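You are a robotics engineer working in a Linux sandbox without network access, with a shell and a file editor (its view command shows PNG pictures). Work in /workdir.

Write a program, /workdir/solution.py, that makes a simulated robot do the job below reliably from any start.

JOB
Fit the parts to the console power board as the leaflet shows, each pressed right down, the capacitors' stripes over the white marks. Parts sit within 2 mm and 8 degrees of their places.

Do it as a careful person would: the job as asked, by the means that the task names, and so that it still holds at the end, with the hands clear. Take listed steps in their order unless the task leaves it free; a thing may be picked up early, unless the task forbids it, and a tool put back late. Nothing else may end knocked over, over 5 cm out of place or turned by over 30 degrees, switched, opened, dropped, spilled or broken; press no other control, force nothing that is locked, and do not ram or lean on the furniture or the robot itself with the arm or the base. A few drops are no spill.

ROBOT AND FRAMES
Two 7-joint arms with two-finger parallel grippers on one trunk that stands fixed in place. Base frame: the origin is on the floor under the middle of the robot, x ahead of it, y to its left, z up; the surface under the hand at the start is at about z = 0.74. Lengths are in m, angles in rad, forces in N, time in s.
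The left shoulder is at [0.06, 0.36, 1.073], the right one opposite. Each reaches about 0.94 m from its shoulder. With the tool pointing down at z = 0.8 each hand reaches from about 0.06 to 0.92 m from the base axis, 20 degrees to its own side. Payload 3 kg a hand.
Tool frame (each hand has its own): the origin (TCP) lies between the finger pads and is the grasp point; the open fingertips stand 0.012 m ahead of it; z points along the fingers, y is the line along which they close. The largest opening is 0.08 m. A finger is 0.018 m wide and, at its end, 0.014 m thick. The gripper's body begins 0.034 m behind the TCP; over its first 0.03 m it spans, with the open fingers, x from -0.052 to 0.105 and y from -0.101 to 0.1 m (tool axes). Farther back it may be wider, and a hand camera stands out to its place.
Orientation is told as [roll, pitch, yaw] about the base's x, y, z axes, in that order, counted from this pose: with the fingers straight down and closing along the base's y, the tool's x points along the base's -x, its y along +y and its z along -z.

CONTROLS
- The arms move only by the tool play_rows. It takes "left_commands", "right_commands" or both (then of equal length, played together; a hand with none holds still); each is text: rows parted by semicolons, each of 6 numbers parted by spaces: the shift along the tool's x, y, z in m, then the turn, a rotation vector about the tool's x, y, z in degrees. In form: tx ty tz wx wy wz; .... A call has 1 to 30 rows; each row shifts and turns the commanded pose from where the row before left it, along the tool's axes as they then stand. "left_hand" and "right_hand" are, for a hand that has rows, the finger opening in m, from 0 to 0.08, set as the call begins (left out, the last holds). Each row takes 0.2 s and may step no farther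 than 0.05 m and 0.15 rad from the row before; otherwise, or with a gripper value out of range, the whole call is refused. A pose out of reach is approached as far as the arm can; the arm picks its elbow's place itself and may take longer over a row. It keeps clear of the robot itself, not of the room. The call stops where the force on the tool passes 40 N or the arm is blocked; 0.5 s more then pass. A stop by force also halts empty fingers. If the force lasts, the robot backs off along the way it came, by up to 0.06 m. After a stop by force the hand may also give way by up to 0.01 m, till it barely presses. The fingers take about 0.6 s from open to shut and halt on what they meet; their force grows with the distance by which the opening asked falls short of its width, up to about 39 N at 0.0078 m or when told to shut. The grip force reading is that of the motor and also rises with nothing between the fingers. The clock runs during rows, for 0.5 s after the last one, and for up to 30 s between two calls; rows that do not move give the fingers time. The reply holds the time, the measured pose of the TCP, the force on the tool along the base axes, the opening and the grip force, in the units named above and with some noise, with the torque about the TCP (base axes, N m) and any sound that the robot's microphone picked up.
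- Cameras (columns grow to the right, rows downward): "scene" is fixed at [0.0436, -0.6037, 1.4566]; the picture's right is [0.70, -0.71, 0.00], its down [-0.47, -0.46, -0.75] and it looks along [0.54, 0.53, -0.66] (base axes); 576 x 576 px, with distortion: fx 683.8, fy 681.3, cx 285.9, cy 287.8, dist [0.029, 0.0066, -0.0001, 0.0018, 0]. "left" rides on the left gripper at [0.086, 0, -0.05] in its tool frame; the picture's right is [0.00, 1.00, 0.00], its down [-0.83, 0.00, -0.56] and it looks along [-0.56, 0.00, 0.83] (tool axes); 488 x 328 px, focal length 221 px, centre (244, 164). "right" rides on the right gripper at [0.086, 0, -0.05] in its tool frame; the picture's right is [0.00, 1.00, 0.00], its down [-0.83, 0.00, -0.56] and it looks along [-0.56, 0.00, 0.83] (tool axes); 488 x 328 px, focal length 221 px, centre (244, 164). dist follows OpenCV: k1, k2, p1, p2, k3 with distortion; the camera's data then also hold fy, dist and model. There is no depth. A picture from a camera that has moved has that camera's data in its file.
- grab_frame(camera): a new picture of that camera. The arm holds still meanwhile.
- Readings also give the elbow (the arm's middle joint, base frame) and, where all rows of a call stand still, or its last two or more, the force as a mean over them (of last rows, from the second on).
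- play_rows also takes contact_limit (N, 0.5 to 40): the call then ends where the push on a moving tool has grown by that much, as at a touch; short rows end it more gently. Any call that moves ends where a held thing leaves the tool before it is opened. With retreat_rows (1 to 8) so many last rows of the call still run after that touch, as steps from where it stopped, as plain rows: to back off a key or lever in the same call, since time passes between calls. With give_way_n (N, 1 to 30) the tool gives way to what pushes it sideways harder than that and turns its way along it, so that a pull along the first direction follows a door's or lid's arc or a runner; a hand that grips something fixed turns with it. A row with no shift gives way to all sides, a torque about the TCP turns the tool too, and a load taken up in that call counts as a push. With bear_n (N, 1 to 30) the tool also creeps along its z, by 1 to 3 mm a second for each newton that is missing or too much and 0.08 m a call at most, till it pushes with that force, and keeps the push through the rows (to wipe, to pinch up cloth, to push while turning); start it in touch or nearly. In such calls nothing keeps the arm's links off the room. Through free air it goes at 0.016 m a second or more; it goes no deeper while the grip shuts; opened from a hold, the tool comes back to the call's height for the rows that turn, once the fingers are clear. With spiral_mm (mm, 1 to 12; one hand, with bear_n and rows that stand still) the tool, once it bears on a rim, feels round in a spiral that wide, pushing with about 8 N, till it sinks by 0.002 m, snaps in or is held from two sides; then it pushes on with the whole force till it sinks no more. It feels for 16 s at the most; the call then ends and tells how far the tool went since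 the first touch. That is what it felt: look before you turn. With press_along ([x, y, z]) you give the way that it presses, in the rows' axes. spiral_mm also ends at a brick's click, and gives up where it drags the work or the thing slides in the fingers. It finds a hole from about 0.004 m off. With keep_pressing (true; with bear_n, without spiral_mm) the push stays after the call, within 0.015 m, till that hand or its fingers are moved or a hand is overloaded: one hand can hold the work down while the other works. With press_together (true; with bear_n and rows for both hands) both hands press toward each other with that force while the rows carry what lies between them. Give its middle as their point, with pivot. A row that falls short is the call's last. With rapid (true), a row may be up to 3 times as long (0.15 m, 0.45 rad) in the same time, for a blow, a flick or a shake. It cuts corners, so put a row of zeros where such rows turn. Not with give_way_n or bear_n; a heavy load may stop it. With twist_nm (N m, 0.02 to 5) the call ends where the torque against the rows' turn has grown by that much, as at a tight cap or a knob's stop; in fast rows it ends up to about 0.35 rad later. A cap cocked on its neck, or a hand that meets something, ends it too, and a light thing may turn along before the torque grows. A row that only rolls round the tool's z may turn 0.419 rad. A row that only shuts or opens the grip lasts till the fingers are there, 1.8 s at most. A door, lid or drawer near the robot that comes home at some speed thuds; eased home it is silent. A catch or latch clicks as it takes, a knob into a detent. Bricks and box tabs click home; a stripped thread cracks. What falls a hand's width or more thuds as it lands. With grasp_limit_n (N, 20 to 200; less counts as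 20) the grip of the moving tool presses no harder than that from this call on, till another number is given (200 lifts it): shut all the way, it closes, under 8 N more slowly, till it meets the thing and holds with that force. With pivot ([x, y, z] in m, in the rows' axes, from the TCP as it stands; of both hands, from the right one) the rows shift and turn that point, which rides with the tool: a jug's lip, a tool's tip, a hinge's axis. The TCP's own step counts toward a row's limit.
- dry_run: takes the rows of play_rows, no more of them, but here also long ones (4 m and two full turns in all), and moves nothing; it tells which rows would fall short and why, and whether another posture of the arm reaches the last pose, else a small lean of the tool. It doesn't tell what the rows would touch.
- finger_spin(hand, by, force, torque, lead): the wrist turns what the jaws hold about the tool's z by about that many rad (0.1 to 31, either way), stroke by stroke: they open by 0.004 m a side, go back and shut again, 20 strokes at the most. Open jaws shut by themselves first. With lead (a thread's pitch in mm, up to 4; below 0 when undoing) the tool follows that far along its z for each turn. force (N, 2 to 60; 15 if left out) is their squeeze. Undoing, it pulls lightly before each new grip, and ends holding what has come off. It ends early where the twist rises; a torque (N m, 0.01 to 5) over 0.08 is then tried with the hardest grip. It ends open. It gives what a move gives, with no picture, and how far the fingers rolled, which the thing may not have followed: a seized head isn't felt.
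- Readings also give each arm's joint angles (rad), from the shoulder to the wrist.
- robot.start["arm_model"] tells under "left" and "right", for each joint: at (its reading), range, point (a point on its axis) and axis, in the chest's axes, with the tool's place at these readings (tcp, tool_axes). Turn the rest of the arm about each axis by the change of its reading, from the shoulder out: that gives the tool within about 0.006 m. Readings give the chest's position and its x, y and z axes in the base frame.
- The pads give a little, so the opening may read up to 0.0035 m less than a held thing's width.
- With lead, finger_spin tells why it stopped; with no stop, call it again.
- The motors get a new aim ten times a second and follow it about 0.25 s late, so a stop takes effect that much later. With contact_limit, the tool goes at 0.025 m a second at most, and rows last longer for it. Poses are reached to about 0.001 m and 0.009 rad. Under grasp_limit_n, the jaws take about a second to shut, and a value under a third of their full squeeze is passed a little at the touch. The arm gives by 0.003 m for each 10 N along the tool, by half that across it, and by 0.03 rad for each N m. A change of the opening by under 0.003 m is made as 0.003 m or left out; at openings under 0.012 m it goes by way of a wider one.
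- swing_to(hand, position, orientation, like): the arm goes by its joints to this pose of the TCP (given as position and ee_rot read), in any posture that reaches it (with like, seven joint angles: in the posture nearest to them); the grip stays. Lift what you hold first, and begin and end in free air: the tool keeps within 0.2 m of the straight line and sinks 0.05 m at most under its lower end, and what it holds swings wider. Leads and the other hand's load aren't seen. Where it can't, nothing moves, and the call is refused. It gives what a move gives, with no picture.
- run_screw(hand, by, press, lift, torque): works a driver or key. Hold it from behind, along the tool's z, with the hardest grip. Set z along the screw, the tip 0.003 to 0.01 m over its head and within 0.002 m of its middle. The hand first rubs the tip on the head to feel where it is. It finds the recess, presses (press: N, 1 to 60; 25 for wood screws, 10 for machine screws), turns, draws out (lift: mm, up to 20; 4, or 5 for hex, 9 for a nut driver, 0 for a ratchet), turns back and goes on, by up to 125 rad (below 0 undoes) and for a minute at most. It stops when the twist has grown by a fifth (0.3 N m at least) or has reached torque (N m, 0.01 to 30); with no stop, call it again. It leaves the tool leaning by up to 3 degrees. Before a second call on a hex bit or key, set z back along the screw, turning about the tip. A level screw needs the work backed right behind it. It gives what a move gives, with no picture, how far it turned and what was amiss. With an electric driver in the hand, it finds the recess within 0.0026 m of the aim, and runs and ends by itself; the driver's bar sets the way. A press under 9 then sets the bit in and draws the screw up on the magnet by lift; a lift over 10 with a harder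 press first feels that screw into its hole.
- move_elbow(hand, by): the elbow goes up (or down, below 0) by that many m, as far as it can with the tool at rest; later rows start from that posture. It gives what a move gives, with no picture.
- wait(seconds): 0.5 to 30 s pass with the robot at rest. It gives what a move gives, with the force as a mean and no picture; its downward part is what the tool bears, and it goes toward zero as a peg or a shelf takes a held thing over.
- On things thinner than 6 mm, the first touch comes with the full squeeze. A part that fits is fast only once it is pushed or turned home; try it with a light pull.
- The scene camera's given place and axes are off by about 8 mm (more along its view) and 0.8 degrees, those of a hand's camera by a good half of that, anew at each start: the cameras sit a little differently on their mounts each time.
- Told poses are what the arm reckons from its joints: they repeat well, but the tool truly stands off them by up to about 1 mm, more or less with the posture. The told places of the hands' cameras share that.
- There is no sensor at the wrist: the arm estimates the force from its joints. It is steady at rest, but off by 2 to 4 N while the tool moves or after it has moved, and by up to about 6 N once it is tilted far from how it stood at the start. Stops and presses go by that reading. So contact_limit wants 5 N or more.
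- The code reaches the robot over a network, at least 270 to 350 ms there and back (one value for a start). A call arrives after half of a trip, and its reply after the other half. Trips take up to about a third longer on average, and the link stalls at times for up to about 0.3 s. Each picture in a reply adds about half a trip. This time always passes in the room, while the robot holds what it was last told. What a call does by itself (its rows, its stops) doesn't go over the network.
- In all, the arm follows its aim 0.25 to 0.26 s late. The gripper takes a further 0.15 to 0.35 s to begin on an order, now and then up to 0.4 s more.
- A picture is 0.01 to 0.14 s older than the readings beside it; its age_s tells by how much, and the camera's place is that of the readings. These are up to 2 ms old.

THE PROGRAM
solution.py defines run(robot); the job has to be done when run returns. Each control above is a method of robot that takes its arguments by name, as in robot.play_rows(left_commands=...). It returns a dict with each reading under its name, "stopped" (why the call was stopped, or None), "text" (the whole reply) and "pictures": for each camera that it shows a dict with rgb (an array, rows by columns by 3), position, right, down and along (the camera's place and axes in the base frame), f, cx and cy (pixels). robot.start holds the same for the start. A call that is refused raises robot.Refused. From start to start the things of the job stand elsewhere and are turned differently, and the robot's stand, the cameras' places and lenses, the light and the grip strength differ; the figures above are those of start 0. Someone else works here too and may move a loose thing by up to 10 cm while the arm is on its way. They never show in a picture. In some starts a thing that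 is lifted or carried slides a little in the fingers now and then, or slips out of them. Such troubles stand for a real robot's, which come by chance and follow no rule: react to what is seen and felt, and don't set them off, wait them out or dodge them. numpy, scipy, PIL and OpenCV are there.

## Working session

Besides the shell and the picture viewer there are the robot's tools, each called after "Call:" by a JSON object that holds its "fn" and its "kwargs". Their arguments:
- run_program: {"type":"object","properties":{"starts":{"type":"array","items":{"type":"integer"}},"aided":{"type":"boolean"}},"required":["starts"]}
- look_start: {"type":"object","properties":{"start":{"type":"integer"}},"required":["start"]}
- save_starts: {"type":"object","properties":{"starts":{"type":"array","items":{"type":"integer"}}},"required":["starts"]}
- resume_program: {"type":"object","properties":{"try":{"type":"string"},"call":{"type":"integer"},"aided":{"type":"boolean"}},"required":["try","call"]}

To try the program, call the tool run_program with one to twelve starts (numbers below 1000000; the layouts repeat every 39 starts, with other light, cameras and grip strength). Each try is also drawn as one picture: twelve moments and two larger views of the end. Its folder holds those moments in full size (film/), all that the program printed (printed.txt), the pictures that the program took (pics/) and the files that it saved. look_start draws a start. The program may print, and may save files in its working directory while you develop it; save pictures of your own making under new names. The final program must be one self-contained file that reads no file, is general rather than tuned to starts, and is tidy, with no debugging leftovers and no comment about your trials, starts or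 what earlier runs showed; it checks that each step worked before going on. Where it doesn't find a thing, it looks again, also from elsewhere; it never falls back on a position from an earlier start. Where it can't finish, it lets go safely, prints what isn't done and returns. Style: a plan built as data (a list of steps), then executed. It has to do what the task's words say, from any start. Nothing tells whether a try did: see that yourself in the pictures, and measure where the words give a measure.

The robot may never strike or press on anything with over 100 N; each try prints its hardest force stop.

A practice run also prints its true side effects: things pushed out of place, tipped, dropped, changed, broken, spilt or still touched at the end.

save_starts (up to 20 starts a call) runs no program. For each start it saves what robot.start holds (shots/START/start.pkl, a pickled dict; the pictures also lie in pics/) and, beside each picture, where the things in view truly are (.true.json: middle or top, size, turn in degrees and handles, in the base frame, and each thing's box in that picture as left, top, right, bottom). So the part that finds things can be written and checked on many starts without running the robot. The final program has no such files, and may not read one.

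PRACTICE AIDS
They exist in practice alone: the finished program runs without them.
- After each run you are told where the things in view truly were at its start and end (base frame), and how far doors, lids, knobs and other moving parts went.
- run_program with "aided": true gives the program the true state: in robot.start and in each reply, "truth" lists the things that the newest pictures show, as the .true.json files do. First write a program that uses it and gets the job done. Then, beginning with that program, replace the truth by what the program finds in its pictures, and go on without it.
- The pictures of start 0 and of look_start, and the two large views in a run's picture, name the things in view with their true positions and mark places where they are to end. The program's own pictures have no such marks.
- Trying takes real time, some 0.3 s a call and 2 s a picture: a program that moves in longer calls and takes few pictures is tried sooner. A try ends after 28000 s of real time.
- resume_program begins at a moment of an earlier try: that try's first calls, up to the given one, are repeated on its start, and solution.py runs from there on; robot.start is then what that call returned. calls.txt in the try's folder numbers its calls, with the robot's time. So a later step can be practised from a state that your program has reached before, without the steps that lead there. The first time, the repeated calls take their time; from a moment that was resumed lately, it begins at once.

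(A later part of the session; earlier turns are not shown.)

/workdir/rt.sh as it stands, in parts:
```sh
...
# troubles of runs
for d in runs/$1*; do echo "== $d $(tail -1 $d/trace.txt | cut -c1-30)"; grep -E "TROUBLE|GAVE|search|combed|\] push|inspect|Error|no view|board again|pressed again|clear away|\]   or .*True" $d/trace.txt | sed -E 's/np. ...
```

```bash
cd /workdir && grep -v "mark\|settle" runs/023_start68/trace.txt | awk -F'[][ ]' '$2>=465 && $2<=540' | sed -E 's/np.float64//g; s/array//g' | cut -c1-200; cat src/75_grasps.py
```

```text
[465 868s cpu114]   slide 2.0 [-1.98  0.01  0.38] [0.04 0.35 1.44] 0.33
[465 868s cpu114]   board moved [-0.02  0.01  0.02] 5
[471 876s cpu114]   above [ 0.34 -0.55  7.73]
[472 881s cpu114]    reply: stopped in row 3 (right hand): it sank and bears again, or is held from two sides; the commanded pose is now t ['the right tool went since the first touch: [-0.0005, 0.0, -
[472 881s cpu114]   pressed [ 0.34  0.15 -1.57] [0.6 0.9 0.3]
[475 886s cpu114]   board moved [-0.01 -0.15  0.02] 4
[475 886s cpu114] FITTED C4
[481 894s cpu118]     spin 270 212 49 had 0 now 57
[481 894s cpu118]     ends 270 186 had 0 now 83
[481 894s cpu118]   review small capacitor [ 562.79 -175.82  755.53] [0.99 0.16 0.01] 132 0.3 False 57
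[481 894s cpu118] fetch C6 inf None None
[481 894s cpu119]   or 7.8 (True, ((15.000000000000012), ([ 0.07, -0.25,  0.  ])), (0.033), (0.047))
[481 894s cpu139]   push would cost 7.7
[481 894s cpu139] push right [  9.5 -64.3   0. ] ((8.400917471549647), ([ 0.04, -0.26,  0.  ])) 0.0 False
[487 928s cpu139]   close in [-0.03 -0.08  0.27]
[488 933s cpu139]   shoved [ 0.43 -0.21  0.05] [ 0.5  0.4 -0.2]
[497 951s cpu143]   spot [ 600.72 -212.33  755.95] 2 small capacitor [ 594.27 -213.18  747.85] 115 0.26 False
[497 951s cpu144] TROUBLE the part is not where it was
[504 967s cpu151]     spin 200 188 64 had 0 now 12
[504 967s cpu151]     ends 200 125 had 0 now 75
[504 967s cpu151]   review small capacitor [ 594.75 -213.26  747.87] [0.25 0.97 0.01] 98 0.23 False 12
[504 967s cpu152] fetch C6 inf None None
[504 967s cpu152]   or inf None
[504 967s cpu157]   push would cost inf
[504 967s cpu157] TROUBLE the small capacitor cannot be got at
[510 987s cpu160]     spin 349 275 56 had 0 now 74
[510 987s cpu161]     ends 349 251 had 0 now 99
[510 987s cpu161]   review small capacitor [ 594.76 -212.97  747.72] [ 0.36  0.93 -0.02] 146 0.34 False 74
[510 987s cpu161] fetch C6 inf None None
[510 987s cpu162]   or inf None
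[510 987s cpu166]   push would cost inf
[510 987s cpu166] TROUBLE the small capacitor cannot be got at
[517 1014s cpu174]     spin 252 237 66 had 0 now 14
[517 1014s cpu174]     ends 252 189 had 0 now 63
[517 1014s cpu174]   review small capacitor [ 594.83 -213.08  747.56] [0.29 0.96 0.01] 124 0.29 False 14
[517 1014s cpu175] fetch C6 inf None None
[517 1014s cpu175]   or inf None
[517 1014s cpu179]   push would cost inf
[517 1014s cpu179] TROUBLE the small capacitor cannot be got at
[524 1044s cpu187]     spin 218 205 84 had 0 now 13
[524 1044s cpu187]     ends 218 159 had 0 now 59
[524 1044s cpu187]   review small capacitor [ 594.75 -213.41  747.86] [ 0.29  0.96 -0.01] 108 0.25 False 13
[524 1044s cpu188] fetch C6 inf None None
[524 1044s cpu188]   or inf None
[524 1044s cpu193]   push would cost inf
[524 1044s cpu193] TROUBLE the small capacitor cannot be got at
[532 1076s cpu200]     spin 218 212 67 had 0 now 7
[532 1076s cpu201]     ends 218 151 had 0 now 68
[532 1076s cpu201]   review small capacitor [ 594.55 -213.2   747.94] [ 0.22  0.98 -0.03] 108 0.25 False 7
[532 1076s cpu201] fetch C6 inf None None
[532 1076s cpu202]   or inf None
[532 1076s cpu207]   push would cost inf
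[532 1076s cpu207] TROUBLE the small capacitor cannot be got at
[538 1097s cpu211]     spin 358 278 70 had 0 now 80
[538 1097s cpu211]     ends 358 254 had 0 now 104
[538 1097s cpu211]   review small capacitor [ 594.82 -212.82  747.79] [ 0.4   0.91 -0.02] 149 0.35 False 80
[538 1097s cpu212] fetch C6 inf None None
[538 1097s cpu213]   or inf None
[538 1097s cpu217]   push would cost inf
[538 1097s cpu217] TROUBLE the small capacitor cannot be got at

# ---------------------------------------------------------------------------- choosing grasps

TIP = 12 * MM
NARROWEST = 13 * MM                         # the gripper takes a detour to any opening below this
PICK_PLAYS = ((7 * MM, 0.0), (5 * MM, 0.15), (3 * MM, 0.5), (2 * MM, 1.2))    # room beside each finger, and its cost
SEAT_PLAYS = ((5 * MM, 0.0), (3.5 * MM, 0.15), (2.2 * MM, 0.5))
SET_DOWN_COST = 2.5
DRAG_COST = 8.0                             # a part that is dragged by its top often stays behind or jams
PUSHING_TIPS = ((0.0, (-14.4, 14.4)), (OPEN, (40, 54.4)), (OPEN, (-54.4, -40)))    # both shut, or either one
APPROACH = 45 * MM                          # the last, straight stretch of the way to a grasp
HAND_WAY = replace(HAND_BODY, centres=HAND_BODY.centres - APPROACH / 2 * Z, halves=HAND_BODY.halves + APPROACH / 2 * Z)


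@dataclass(eq=False)
class Grasp:
    """A way to hold a part: the tool's pose in the part's frame."""
    pose: np.ndarray
    width: float
    hold: float                 # from 0 to 1, how much of the pads bears on the part
    cost: float = 0.0
    opening: float = OPEN       # before it is taken, or after it is let go
    rough: bool = False         # it is only good for moving the part to a free place


@dataclass(eq=False)
class Shove:
    """A way to move a part over the table with a fingertip: the tool's pose before it touches."""
    start: np.ndarray
    opening: float
    cost: float
    drags: bool = False         # the fingertip bears on the top of the part


class Flat:
    """A pair of opposite sides of a part: a frame midway between them, whose y is the closing direction."""

    def __init__(self, extents, rotation, cost=0.0):
        self.half = extents.reach(rotation.T)[0]
        self.frame = pose(extents.centres[0], rotation)
        self.width = round(2 * self.half[1], 4)
        self.cost = cost

    def grasps(self, directions, points):
        """Grasps with the fingers at these angles from straight down the part, and these grasp points (x, z)."""
        poses = np.array([pose((x, 0, z), turn(Y, angle) @ FINGERS_DOWN) for angle, (x, z) in zip(directions, points)])
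        return [Grasp(self.frame @ T, self.width, hold, self.cost) for T, hold in zip(poses, self.hold(poses))]

    def hold(self, poses):
        """How well pads at these poses in this frame cover the sides, if they come down a little amiss."""
        steps = (np.arange(12) + 0.5) / 6 - 1
        points = np.array([(x, 0, z) for x in steps * self.half[0] for z in steps * self.half[2]])
        x, _, z = np.moveaxis((points - poses[:, None, :3, 3]) @ poses[:, :3, :3], -1, 0) / MM
        inside = np.clip(np.minimum(6.5 - np.abs(x), np.minimum(9.5 - z, z + 6)) / 2 + 0.5, 0, 1)
        area = 4 * self.half[0] * self.half[2] / MM ** 2
        return np.minimum(inside.mean(1) * area / min(110, 0.42 * area), 1)


def side_flat(kind, angle):
    rotation = turn(Z, angle)
    if kind.round:
        return Flat(solid(1, kind.size[0] / 2, (1, kind.size[2])).at(pose(rotation=rotation)), rotation)
    extents = solid(*kind.flats[round(angle / 90 + 1) % 2])
    return Flat(extents, rotation, 0.4 * (extents.reach(rotation.T)[0, 0] < 4 * MM))


def side_flats(kind):
    return [side_flat(kind, angle) for angle in range(0, 360, 15 if kind.round else 90)]


@cache
def top_grasps(name):
    """Grasps from the top of a part, upright or leaning a little."""
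    grasps = []
    for flat in side_flats(KINDS[name]):
        for lean in (0, 20, -20):
            back = turn(Y, lean)[[0, 2], 2]
            points = [(0, flat.half[2] - cover * MM + 3 * MM) + 9 * MM * back for cover in np.arange(4.5, 19.1, 1.5)]
            for grasp in flat.grasps([lean] * len(points), points):
                grasp.cost += 2.5 * (1 - grasp.hold) + 3 * (grasp.hold < 0.35) + 0.05 * abs(lean) + 4 * grasp.pose[2, 3]
                grasps += [grasp] if grasp.hold > 0.15 else []
    return grasps


def table_grasps(part, shallow=False):
    """Grasps that come down on a part as it lies; `shallow` ones take it with the very tips of the fingers."""
    kind, down = KINDS[part.name], -part.pose[2, :3]
    flats = side_flats(kind)
    if kind.round and abs(down[2]) < 0.9:
        rolls = (0, 6, -6, 12, -12) if shallow else (0, 10, -10)
        flats = [side_flat(kind, np.degrees(np.arctan2(down[1], down[0])) + roll + half) for roll in rolls for half in (0, 180)]
    grasps = []
    for flat in flats:
        x, y, z = down @ flat.frame[:3, :3]
        if abs(y) > 0.5:
            continue
        plumb = np.degrees(np.arctan2(-x, -z))
        square = 90 * round(plumb / 90)
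        across, along = (flat.half[[0, 2]] if square % 180 == 0 else flat.half[[2, 0]])
        sideways, back = turn(Y, square)[[0, 2]][:, [0, 2]].T
        beyond = across + (1 if shallow else 4) * MM
        offsets = np.arange(-beyond, beyond + 0.1 * MM, 1.5 * MM) if square % 180 else np.arange(-2, 3) * 3 * MM
        if kind.round and square % 180 == 0:
            offsets = [0.0]
        if along < 2 * MM:
            depths = np.array([4.5, 3.5, 2.5, 1.5, 0.5, -0.5, -1.5] if shallow else [8, 6, 4.5, 3]) * MM
        else:
            depths = np.array([7, 6, 5, 4, 3, 2] if shallow else [17, 14, 12, 10.5, 9, 7.5, 6, 4.5, 3.5]) * MM
            depths = depths[depths < max(2 * along, 9 * MM)] - along
        for lean in (0, 12, -12, 24, -24, 36, -36):
            if abs(square + lean - plumb) > 40:
                continue
            shaft = 9 * MM * turn(Y, square + lean)[[0, 2], 2]
            choices = list(itertools.product(offsets, depths))
            points = [offset * sideways + (3 * MM - depth) * back + shaft for offset, depth in choices]
            for grasp, (offset, depth) in zip(flat.grasps([square + lean] * len(points), points), choices):
                grasp.cost += (1.2 * (1 - grasp.hold) + 0.012 * abs(lean) + 0.008 * abs(square + lean - plumb) + 2 * abs(y)
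                               + (0 if square % 180 else 60 * abs(offset)))
                grasp.cost += shallow * (2 + 300 * (depths[0] - depth) + 150 * max(0.0, abs(offset) - across + 6 * MM))
                grasps += [grasp] if shallow or grasp.hold > 0.22 else []
    return grasps


def rough_grasps(part):
    """Grasps from any side, askew or end to end, which count on the pads to turn the part square.

    End to end, a pad has to meet a pin squarely, or it may wedge itself between two."""
    kind, body, grasps = KINDS[part.name], part_solids(part.name).at(part.pose), []
    pins = apply(part.pose, [(x * MM, y * MM, -PIN_LENGTH * MM) for x, y in kind.pins]) - part.middle
    for yaw, pitch, roll in itertools.product(range(0, 360, 15), (0, 15, -15, 30, -30), (0, 12, -12)):
        rotation = pointing(yaw, pitch) @ turn(X, roll)
        x, y, z = np.abs(rotation[:, 1] @ part.pose[:3, :3])
        askew = np.degrees(np.arccos(min(1.0, max(np.hypot(x, y) if kind.round else max(x, y), z))))
        low, high = body.extent(rotation[:, 1])
        midway = (low + high) / 2 - rotation[:, 1] @ part.middle
        squared = pins @ part.pose[:3, :2] @ part.pose[:3, :2].T @ rotation[:, 0]
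        for aside, back in itertools.product(np.array([0, 4, -4, 7, -7]) * MM, np.array([4, 6.5, 9, 10.5, 12]) * MM):
            on_pin = all(np.abs(offsets - aside).min() < 5.2 * MM for offsets in (pins @ rotation[:, 0], squared))
            if askew < 32 and (z < 0.7 or on_pin or kind.round):
                T = inverse(part.pose) @ pose(part.middle + rotation @ (aside, midway, -back), rotation)
                cost = 0.04 * askew + 0.012 * abs(pitch) + 0.03 * abs(roll) + 120 * abs(aside) + 150 * back + 0.5 * z
                grasps.append(Grasp(T, round(high - low, 3), 0.0, cost + 1.5 * z * (not kind.round), rough=True))
    return grasps


def with_room(grasps, part_pose, obstacles, plays, margin=1.4 * MM):
    """Those grasps for which the hand has room at a pose of the part, each with the opening that there is room for."""
    kept = []
    for width in {grasp.width for grasp in grasps}:
        group = [grasp for grasp in grasps if grasp.width == width]
        poses = part_pose @ np.array([grasp.pose for grasp in group])
        body = gaps(HAND_WAY, poses, obstacles, 10 * MM)
        left = np.flatnonzero(body > margin + 2.6 * MM)
        for play, cost in plays:
            opening = max(width + 2 * play, NARROWEST)
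            fingers = finger_solids(opening, width, max(0.5 * play - 1.5 * MM, 0.0))
            free = gaps(fingers, poses[left], obstacles, 2 * MM) > margin
            kept += [replace(group[i], cost=group[i].cost + cost + 80 * (10 * MM - body[i]), opening=opening) for i in left[free]]
            left = left[~free]
    return sorted(kept, key=lambda grasp: grasp.cost)


def within_reach(arm, grasps, part_pose):
    """The grasps that an arm can reach, and leave upward, with the strain added to their cost."""
    strains, kept = {}, []
    for grasp in grasps:
        T = part_pose @ grasp.pose
        key = tuple(np.round(T[:3, :3], 2).ravel())
        if key not in strains:
            strains[key] = max(arm.strain_at(shifted(T, lift * Z)) for lift in (-5 * MM, 0.06)) + 0.5 * arm.bad_luck(T)
        kept += [replace(grasp, cost=grasp.cost + 1.5 * strains[key])] if np.isfinite(strains[key]) else []
    return sorted(kept, key=lambda grasp: grasp.cost)


def seats(bench, place):
    """The poses in which a part is right on its footprint."""
    halves = (0, 180) if KINDS[PLACES[place][0]].either_way else (0,)
    return [bench.seat(place) @ pose(rotation=turn(Z, half)) for half in halves]


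def seatings(bench, arm, place, grasps, margin=1.4 * MM):
    """The ways in which an arm can set a part on its footprint with these grasps: (grasp, seat), best first."""
    upright = [grasp for grasp in grasps if grasp.pose[2, 2] < -0.87 + 30 * (1.4 * MM - margin)]
    obstacles = bench.obstacles(*bench.candidates(PLACES[place][0]))
    ways = [(grasp, seat) for seat in seats(bench, place)
            for grasp in within_reach(arm, with_room(upright, seat, obstacles, SEAT_PLAYS, margin), seat)]
    return sorted(ways, key=lambda way: way[0].cost)


def best_pair(giving, taking, margin):
    """The cheapest grasps of two hands on one part that leave each other room: (cost, giving, taking)."""
    best = (np.inf, None, None)
    giving = [grasp for grasp in giving if grasp.pose[2, 2] > -0.5 and abs(grasp.pose[2, 1]) < 0.5]
    for width in {grasp.width for grasp in giving}:
        group = [grasp for grasp in giving if grasp.width == width]
        poses, costs = np.array([grasp.pose for grasp in group]), np.array([grasp.cost for grasp in group])
        fingers = finger_solids(max(width + 7 * MM, NARROWEST), width)
        for second in taking:
            left = np.flatnonzero(costs + second.cost < best[0])
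            opening = max(second.width + 8 * MM, NARROWEST)
            other = finger_solids(opening, second.width).at(second.pose)
            left = left[gaps(fingers[[0, 3]], poses[left], other[[0, 3]], 2 * margin) > margin][:60]
            other += HAND_BODY.at(second.pose)
            left = left[gaps(fingers, poses[left], other, 2 * margin) > margin]
            left = left[gaps(HAND_BODY, poses[left], other, 3 * margin) > 2 * margin]
            if len(left):
                best = (costs[left[0]] + second.cost, group[left[0]], replace(second, opening=opening))
    return best


def push_headings(part):
    """The headings in which a part may be shoved, each with its cost: a can goes best along its axis."""
    x, y, _ = [axis for axis in part.pose[:3, :3].T if abs(axis[2]) < 0.75][-1]
    rolls = KINDS[part.name].round and abs(part.pose[2, 2]) < 0.75
    costs = (0, 3, 4, 3) if rolls else (0, 1, 0, 1)
    return sorted(((np.degrees(np.arctan2(y, x)) + 45 * i, costs[i % 4]) for i in range(8)), key=lambda way: way[1])


def shoves(part, heading, opening, sides):
    """Ways to move a part with a fingertip that spans these sides: just behind it to push, or just over it to drag."""
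    direction, across = turn(Z, heading)[:, :2].T
    body = part_solids(part.name).at(part.pose)
    (floor, top), (rear, front) = body.extent(Z), body.extent(direction)
    heights = np.unique(np.clip(floor + np.array([2, 7, 12.5]) * MM, floor + 2 * MM, top - 4 * MM))
    can_drag = top - floor < front - rear and not (KINDS[part.name].round and abs(across @ part.pose[:3, 2]) > 0.3)
    ways = []
    for quarter, lean, roll in itertools.product(range(0, 360, 90), (0, -15, -30, 15, 30), (0, 15, -15)):
        rotation = turn(across, lean) @ turn(direction, roll) @ pointing(heading + quarter)
        tip, end = (solid(half, sides, z).at(pose(rotation=rotation)) for half, z in ((8.8, (8, 12)), (6, (12, 12))))
        middle, cost = across @ (part.middle - tip.centres[0]), 0.02 * abs(lean) + 0.03 * abs(roll) + 4 * opening
        for height, aside in itertools.product(heights, np.array([0, 3.5, -3.5, 6.5, -6.5]) * MM):
            point = (rear - 4 * MM - tip.extent(direction)[1], middle + aside, height - tip.extent(Z)[0])
            ways.append(Shove(pose(turn(Z, heading) @ point, rotation), opening, cost + 150 * abs(aside) + 60 * (height - floor)))
        if can_drag and not roll:
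            edge = np.interp(np.sign(lean), (-1, 1), end.extent(direction))
            point = (direction @ part.middle - edge, middle, top + 4 * MM - end.extent(Z)[0])
            ways.append(Shove(pose(turn(Z, heading) @ point, rotation), opening, cost + DRAG_COST, drags=True))
    free = gaps(HAND_BODY + finger_solids(opening), [way.start for way in ways], body, 3 * MM) > 1.5 * MM
    return list(itertools.compress(ways, free))


def unhindered(ways, shift, obstacles):
    """Those shoves, all of one opening, for which the hand has room when it has come this far."""
    if not ways:
        return []
    poses = np.array([shifted(way.start, shift - 4 * MM * way.drags * Z) for way in ways])
    free = gaps(HAND_WAY + finger_solids(ways[0].opening), poses, obstacles, 3 * MM) > 1.5 * MM
    return list(itertools.compress(ways, free))


class Planner:
    """Chooses the hand and the grasp with which to take a part for one footprint."""

    def __init__(self, bench, arms, place, detour):
        self.bench, self.arms, self.place = bench, arms, place
        self.name = PLACES[place][0]
        self.detour = detour                # the cost of laying the part down and taking it anew
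        self.finals = {arm.hand: [grasp for grasp, _ in seatings(bench, arm, place, top_grasps(self.name))] for arm in arms}

    def choose(self, part):
        """The cheapest way to begin: (cost, arm, grasp); the cost is infinite if the part cannot be taken."""
        obstacles = self.bench.obstacles(part)
        best = self.best_of(with_room(table_grasps(part), part.pose, obstacles, PICK_PLAYS), part)
        if best[0] > self.detour + 2:
            tight = with_room(table_grasps(part, True), part.pose, obstacles, PICK_PLAYS, 0.0)
            best = min(best, self.best_of(tight, part), key=lambda option: option[0])
        return best

    def snatch(self, part):
        """The best rough grasp, for a part that lies too awkwardly for a proper one: (cost, arm, grasp)."""
        cost, *way = self.best_of(with_room(rough_grasps(part), part.pose, self.bench.obstacles(part), PICK_PLAYS), part)
        return cost + 3, *way

    def best_of(self, roomy, part):
        for T in inverse(part.pose) @ np.reshape(self.bench.fumbles, (-1, 4, 4)):
            alike = [distance(T, grasp.pose) < 15 * MM and abs(T[:3, 1] @ grasp.pose[:3, 1]) > 0.94 for grasp in roomy]
            roomy = [replace(grasp, cost=grasp.cost + 0.6 * failed) for grasp, failed in zip(roomy, alike)]
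        options = [(np.inf, None, None)]
        for arm in self.arms:
            grasps = within_reach(arm, roomy, part.pose)
            options += [(self.detour + grasp.cost, arm, grasp) for grasp in grasps[:1]]
            if not grasps or grasps[0].rough:
                continue
            keen = [replace(grasp, cost=grasp.cost + 1.3 * (1 - grasp.hold) + 2.5 * np.hypot(*grasp.pose[:2, 2]))
                    for grasp in grasps]
            for direct, _ in seatings(self.bench, arm, self.place, keen)[:1]:
                options.append((direct.cost, arm, next(grasp for grasp in grasps if grasp.pose is direct.pose)))
            cost, giving, _ = best_pair(grasps, self.finals[OTHER[arm.hand]], 2.6 * MM)
            options.append((cost, arm, giving))
        return min(options, key=lambda option: option[0])

    def push(self, part):
        """The best way to shove a part to where it can be taken: (cost, arm, shove, shift)."""
        obstacles, body = self.bench.obstacles(part), part_solids(part.name)
        floor, raised = body.at(part.pose).extent(Z)[0], shifted(part.pose, 2 * MM * Z)
        tightest = min(0.0, gaps(body, raised, obstacles)[0]) - 1 * MM
        best = (np.inf, None, None, None)
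        for heading, penalty in push_headings(part):
            groups = [shoves(part, heading, *tip) for tip in PUSHING_TIPS]
            for step in range(23):
                shift = step * 5 * MM * turn(Z, heading) @ X
                effort = penalty + 0.1 * step + (self.bench.risk(part.middle + shift, floor) if step else 0.0)
                if effort >= best[0] or gaps(body, shifted(raised, shift), obstacles)[0] < tightest:
                    break
                groups = [unhindered(ways, shift, obstacles) for ways in groups]
                if step % 3 == 1 and step > 1:
                    cost, arm, way = self.easiest(sum(groups, []), shift)
                    if cost + effort < best[0]:
                        cost += effort + self.cost_after(part, shift)
                        best = min(best, (cost, arm, way, shift), key=lambda option: option[0])
        return best

    def easiest(self, ways, shift):
        """The shove that an arm makes best: (cost, arm, shove)."""
        best = (np.inf, None, None)
        for way, arm in itertools.product(sorted(ways, key=lambda way: way.cost), self.arms):
            if way.cost < best[0]:
                strain = arm.strain_at(way.start) + arm.strain_at(shifted(way.start, shift)) + 0.8 * arm.bad_luck(way.start)
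                best = min(best, (way.cost + strain, arm, way), key=lambda option: option[0])
        return best

    def cost_after(self, part, shift):
        """What it would cost to take a part that has been pushed so far and has come to lie level."""
        home, level = part.pose, shifted(levelled(part), shift)
        drop = part_solids(part.name).at(level).extent(Z)[0] - min(self.bench.levels(part.middle + shift, 1 * MM))
        part.pose = shifted(level, -drop * Z) if angle_between(home, level) > 8 or drop > 4 * MM else shifted(home, shift)
        cost = self.choose(part)[0]
        part.pose = home
        return cost


def handling_spots(bench, name):
    """Points of the mat over which to handle a part, with their costs; what can roll is safest among the pads."""
    rolls = name == "disc varistor" or KINDS[name].round
    spots = [((0.0, -0.06), 1.0 if rolls else 0.0)]
    spots += [((u, v), cost) for u in (-0.185, 0.185) for v, cost in ((0.04, 0.25 - 0.25 * rolls), (-0.02, 0.3))]
    points = [(apply(bench.tray, (*spot, 0)), cost) for spot, cost in spots]
    return sorted(((point, cost + abs(point[1])) for point, cost in points), key=lambda item: item[1])


def meeting_pose(bench, giver, giving, taker, taking):
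    """A pose of a part in the air at which two arms can hold it with these grasps, or None."""
    inward, outward = giving.pose[:3, 2], taking.pose[:3, 2]
    across, down = outward - inward, outward + inward
    ups = [-down] if np.linalg.norm(down) > 0.7 else [turn(across / np.linalg.norm(across), angle) @ taking.pose[:3, 0]
                                                      for angle in range(0, 360, 45)]
    tilts = sorted(itertools.product((0, 20, -20), (0, -25, 15), (0, 25, -25)), key=lambda tilt: np.abs(tilt).sum())
    heights = np.array([0.07, 0.085, 0.10, 0.12, 0.15, 0.18])
    stops = [(arm, grasp.pose @ pose(-back * Z)) for arm, grasp in ((giver, giving), (taker, taking)) for back in (0, APPROACH)]
    hands = (HAND_BODY + finger_solids(taking.opening)).at([stop for _, stop in stops])
    obstacles, best = bench.obstacles(), (np.inf, None)
    for (spot, risk), (roll, pitch, swing), up in itertools.product(handling_spots(bench, giver.load.name), tilts, ups):
        penalty = risk + 0.004 * (abs(roll) + abs(pitch) + abs(swing))
        if penalty >= best[0]:
            continue
        rotation = turn(Z, swing) @ turn(Y, pitch) @ turn(X, roll) @ frame(giver.side * Y, Z) @ frame(across, up).T
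        poses = [pose(spot + height * Z - rotation @ taking.pose[:3, 3], rotation) for height in heights]
        wrists = heights - heights[0] - spot[2] + min(apply(poses[0] @ stop, -0.21 * Z)[2] for _, stop in stops)
        costs = penalty + 7 * (heights - heights[0]) + 3 * np.maximum(0.0, 0.23 - wrists)
        costs[(wrists < 0.17) | (gaps(hands, poses, obstacles) < 15 * MM)] = np.inf
        cost, T = costs.min(), poses[np.argmin(costs)]
        for arm, stop in stops:
            cost += 0.5 * arm.strain_at(T @ stop) + 0.2 * arm.bad_luck(T @ stop) if cost < best[0] else np.inf
        best = min(best, (cost, T), key=lambda option: option[0])
    return best[1]


def resting_pitches(load):
    """Pitches of the tool at which a held part would rest on the table: on its side, or on pins that stand wide."""
    axis = load.pose[:3, 2]
    if abs(axis[1]) > 0.7:
        return [0.0]
    sides = [sign * np.cross(Y, axis) for sign in (1, -1)]
    sides += [-axis] if np.ptp(KINDS[load.name].pins, axis=0).min() > 12 else []
    return sorted((np.degrees(np.arctan2(-x, z)) for x, _, z in sides if z > -0.2), key=abs)
```

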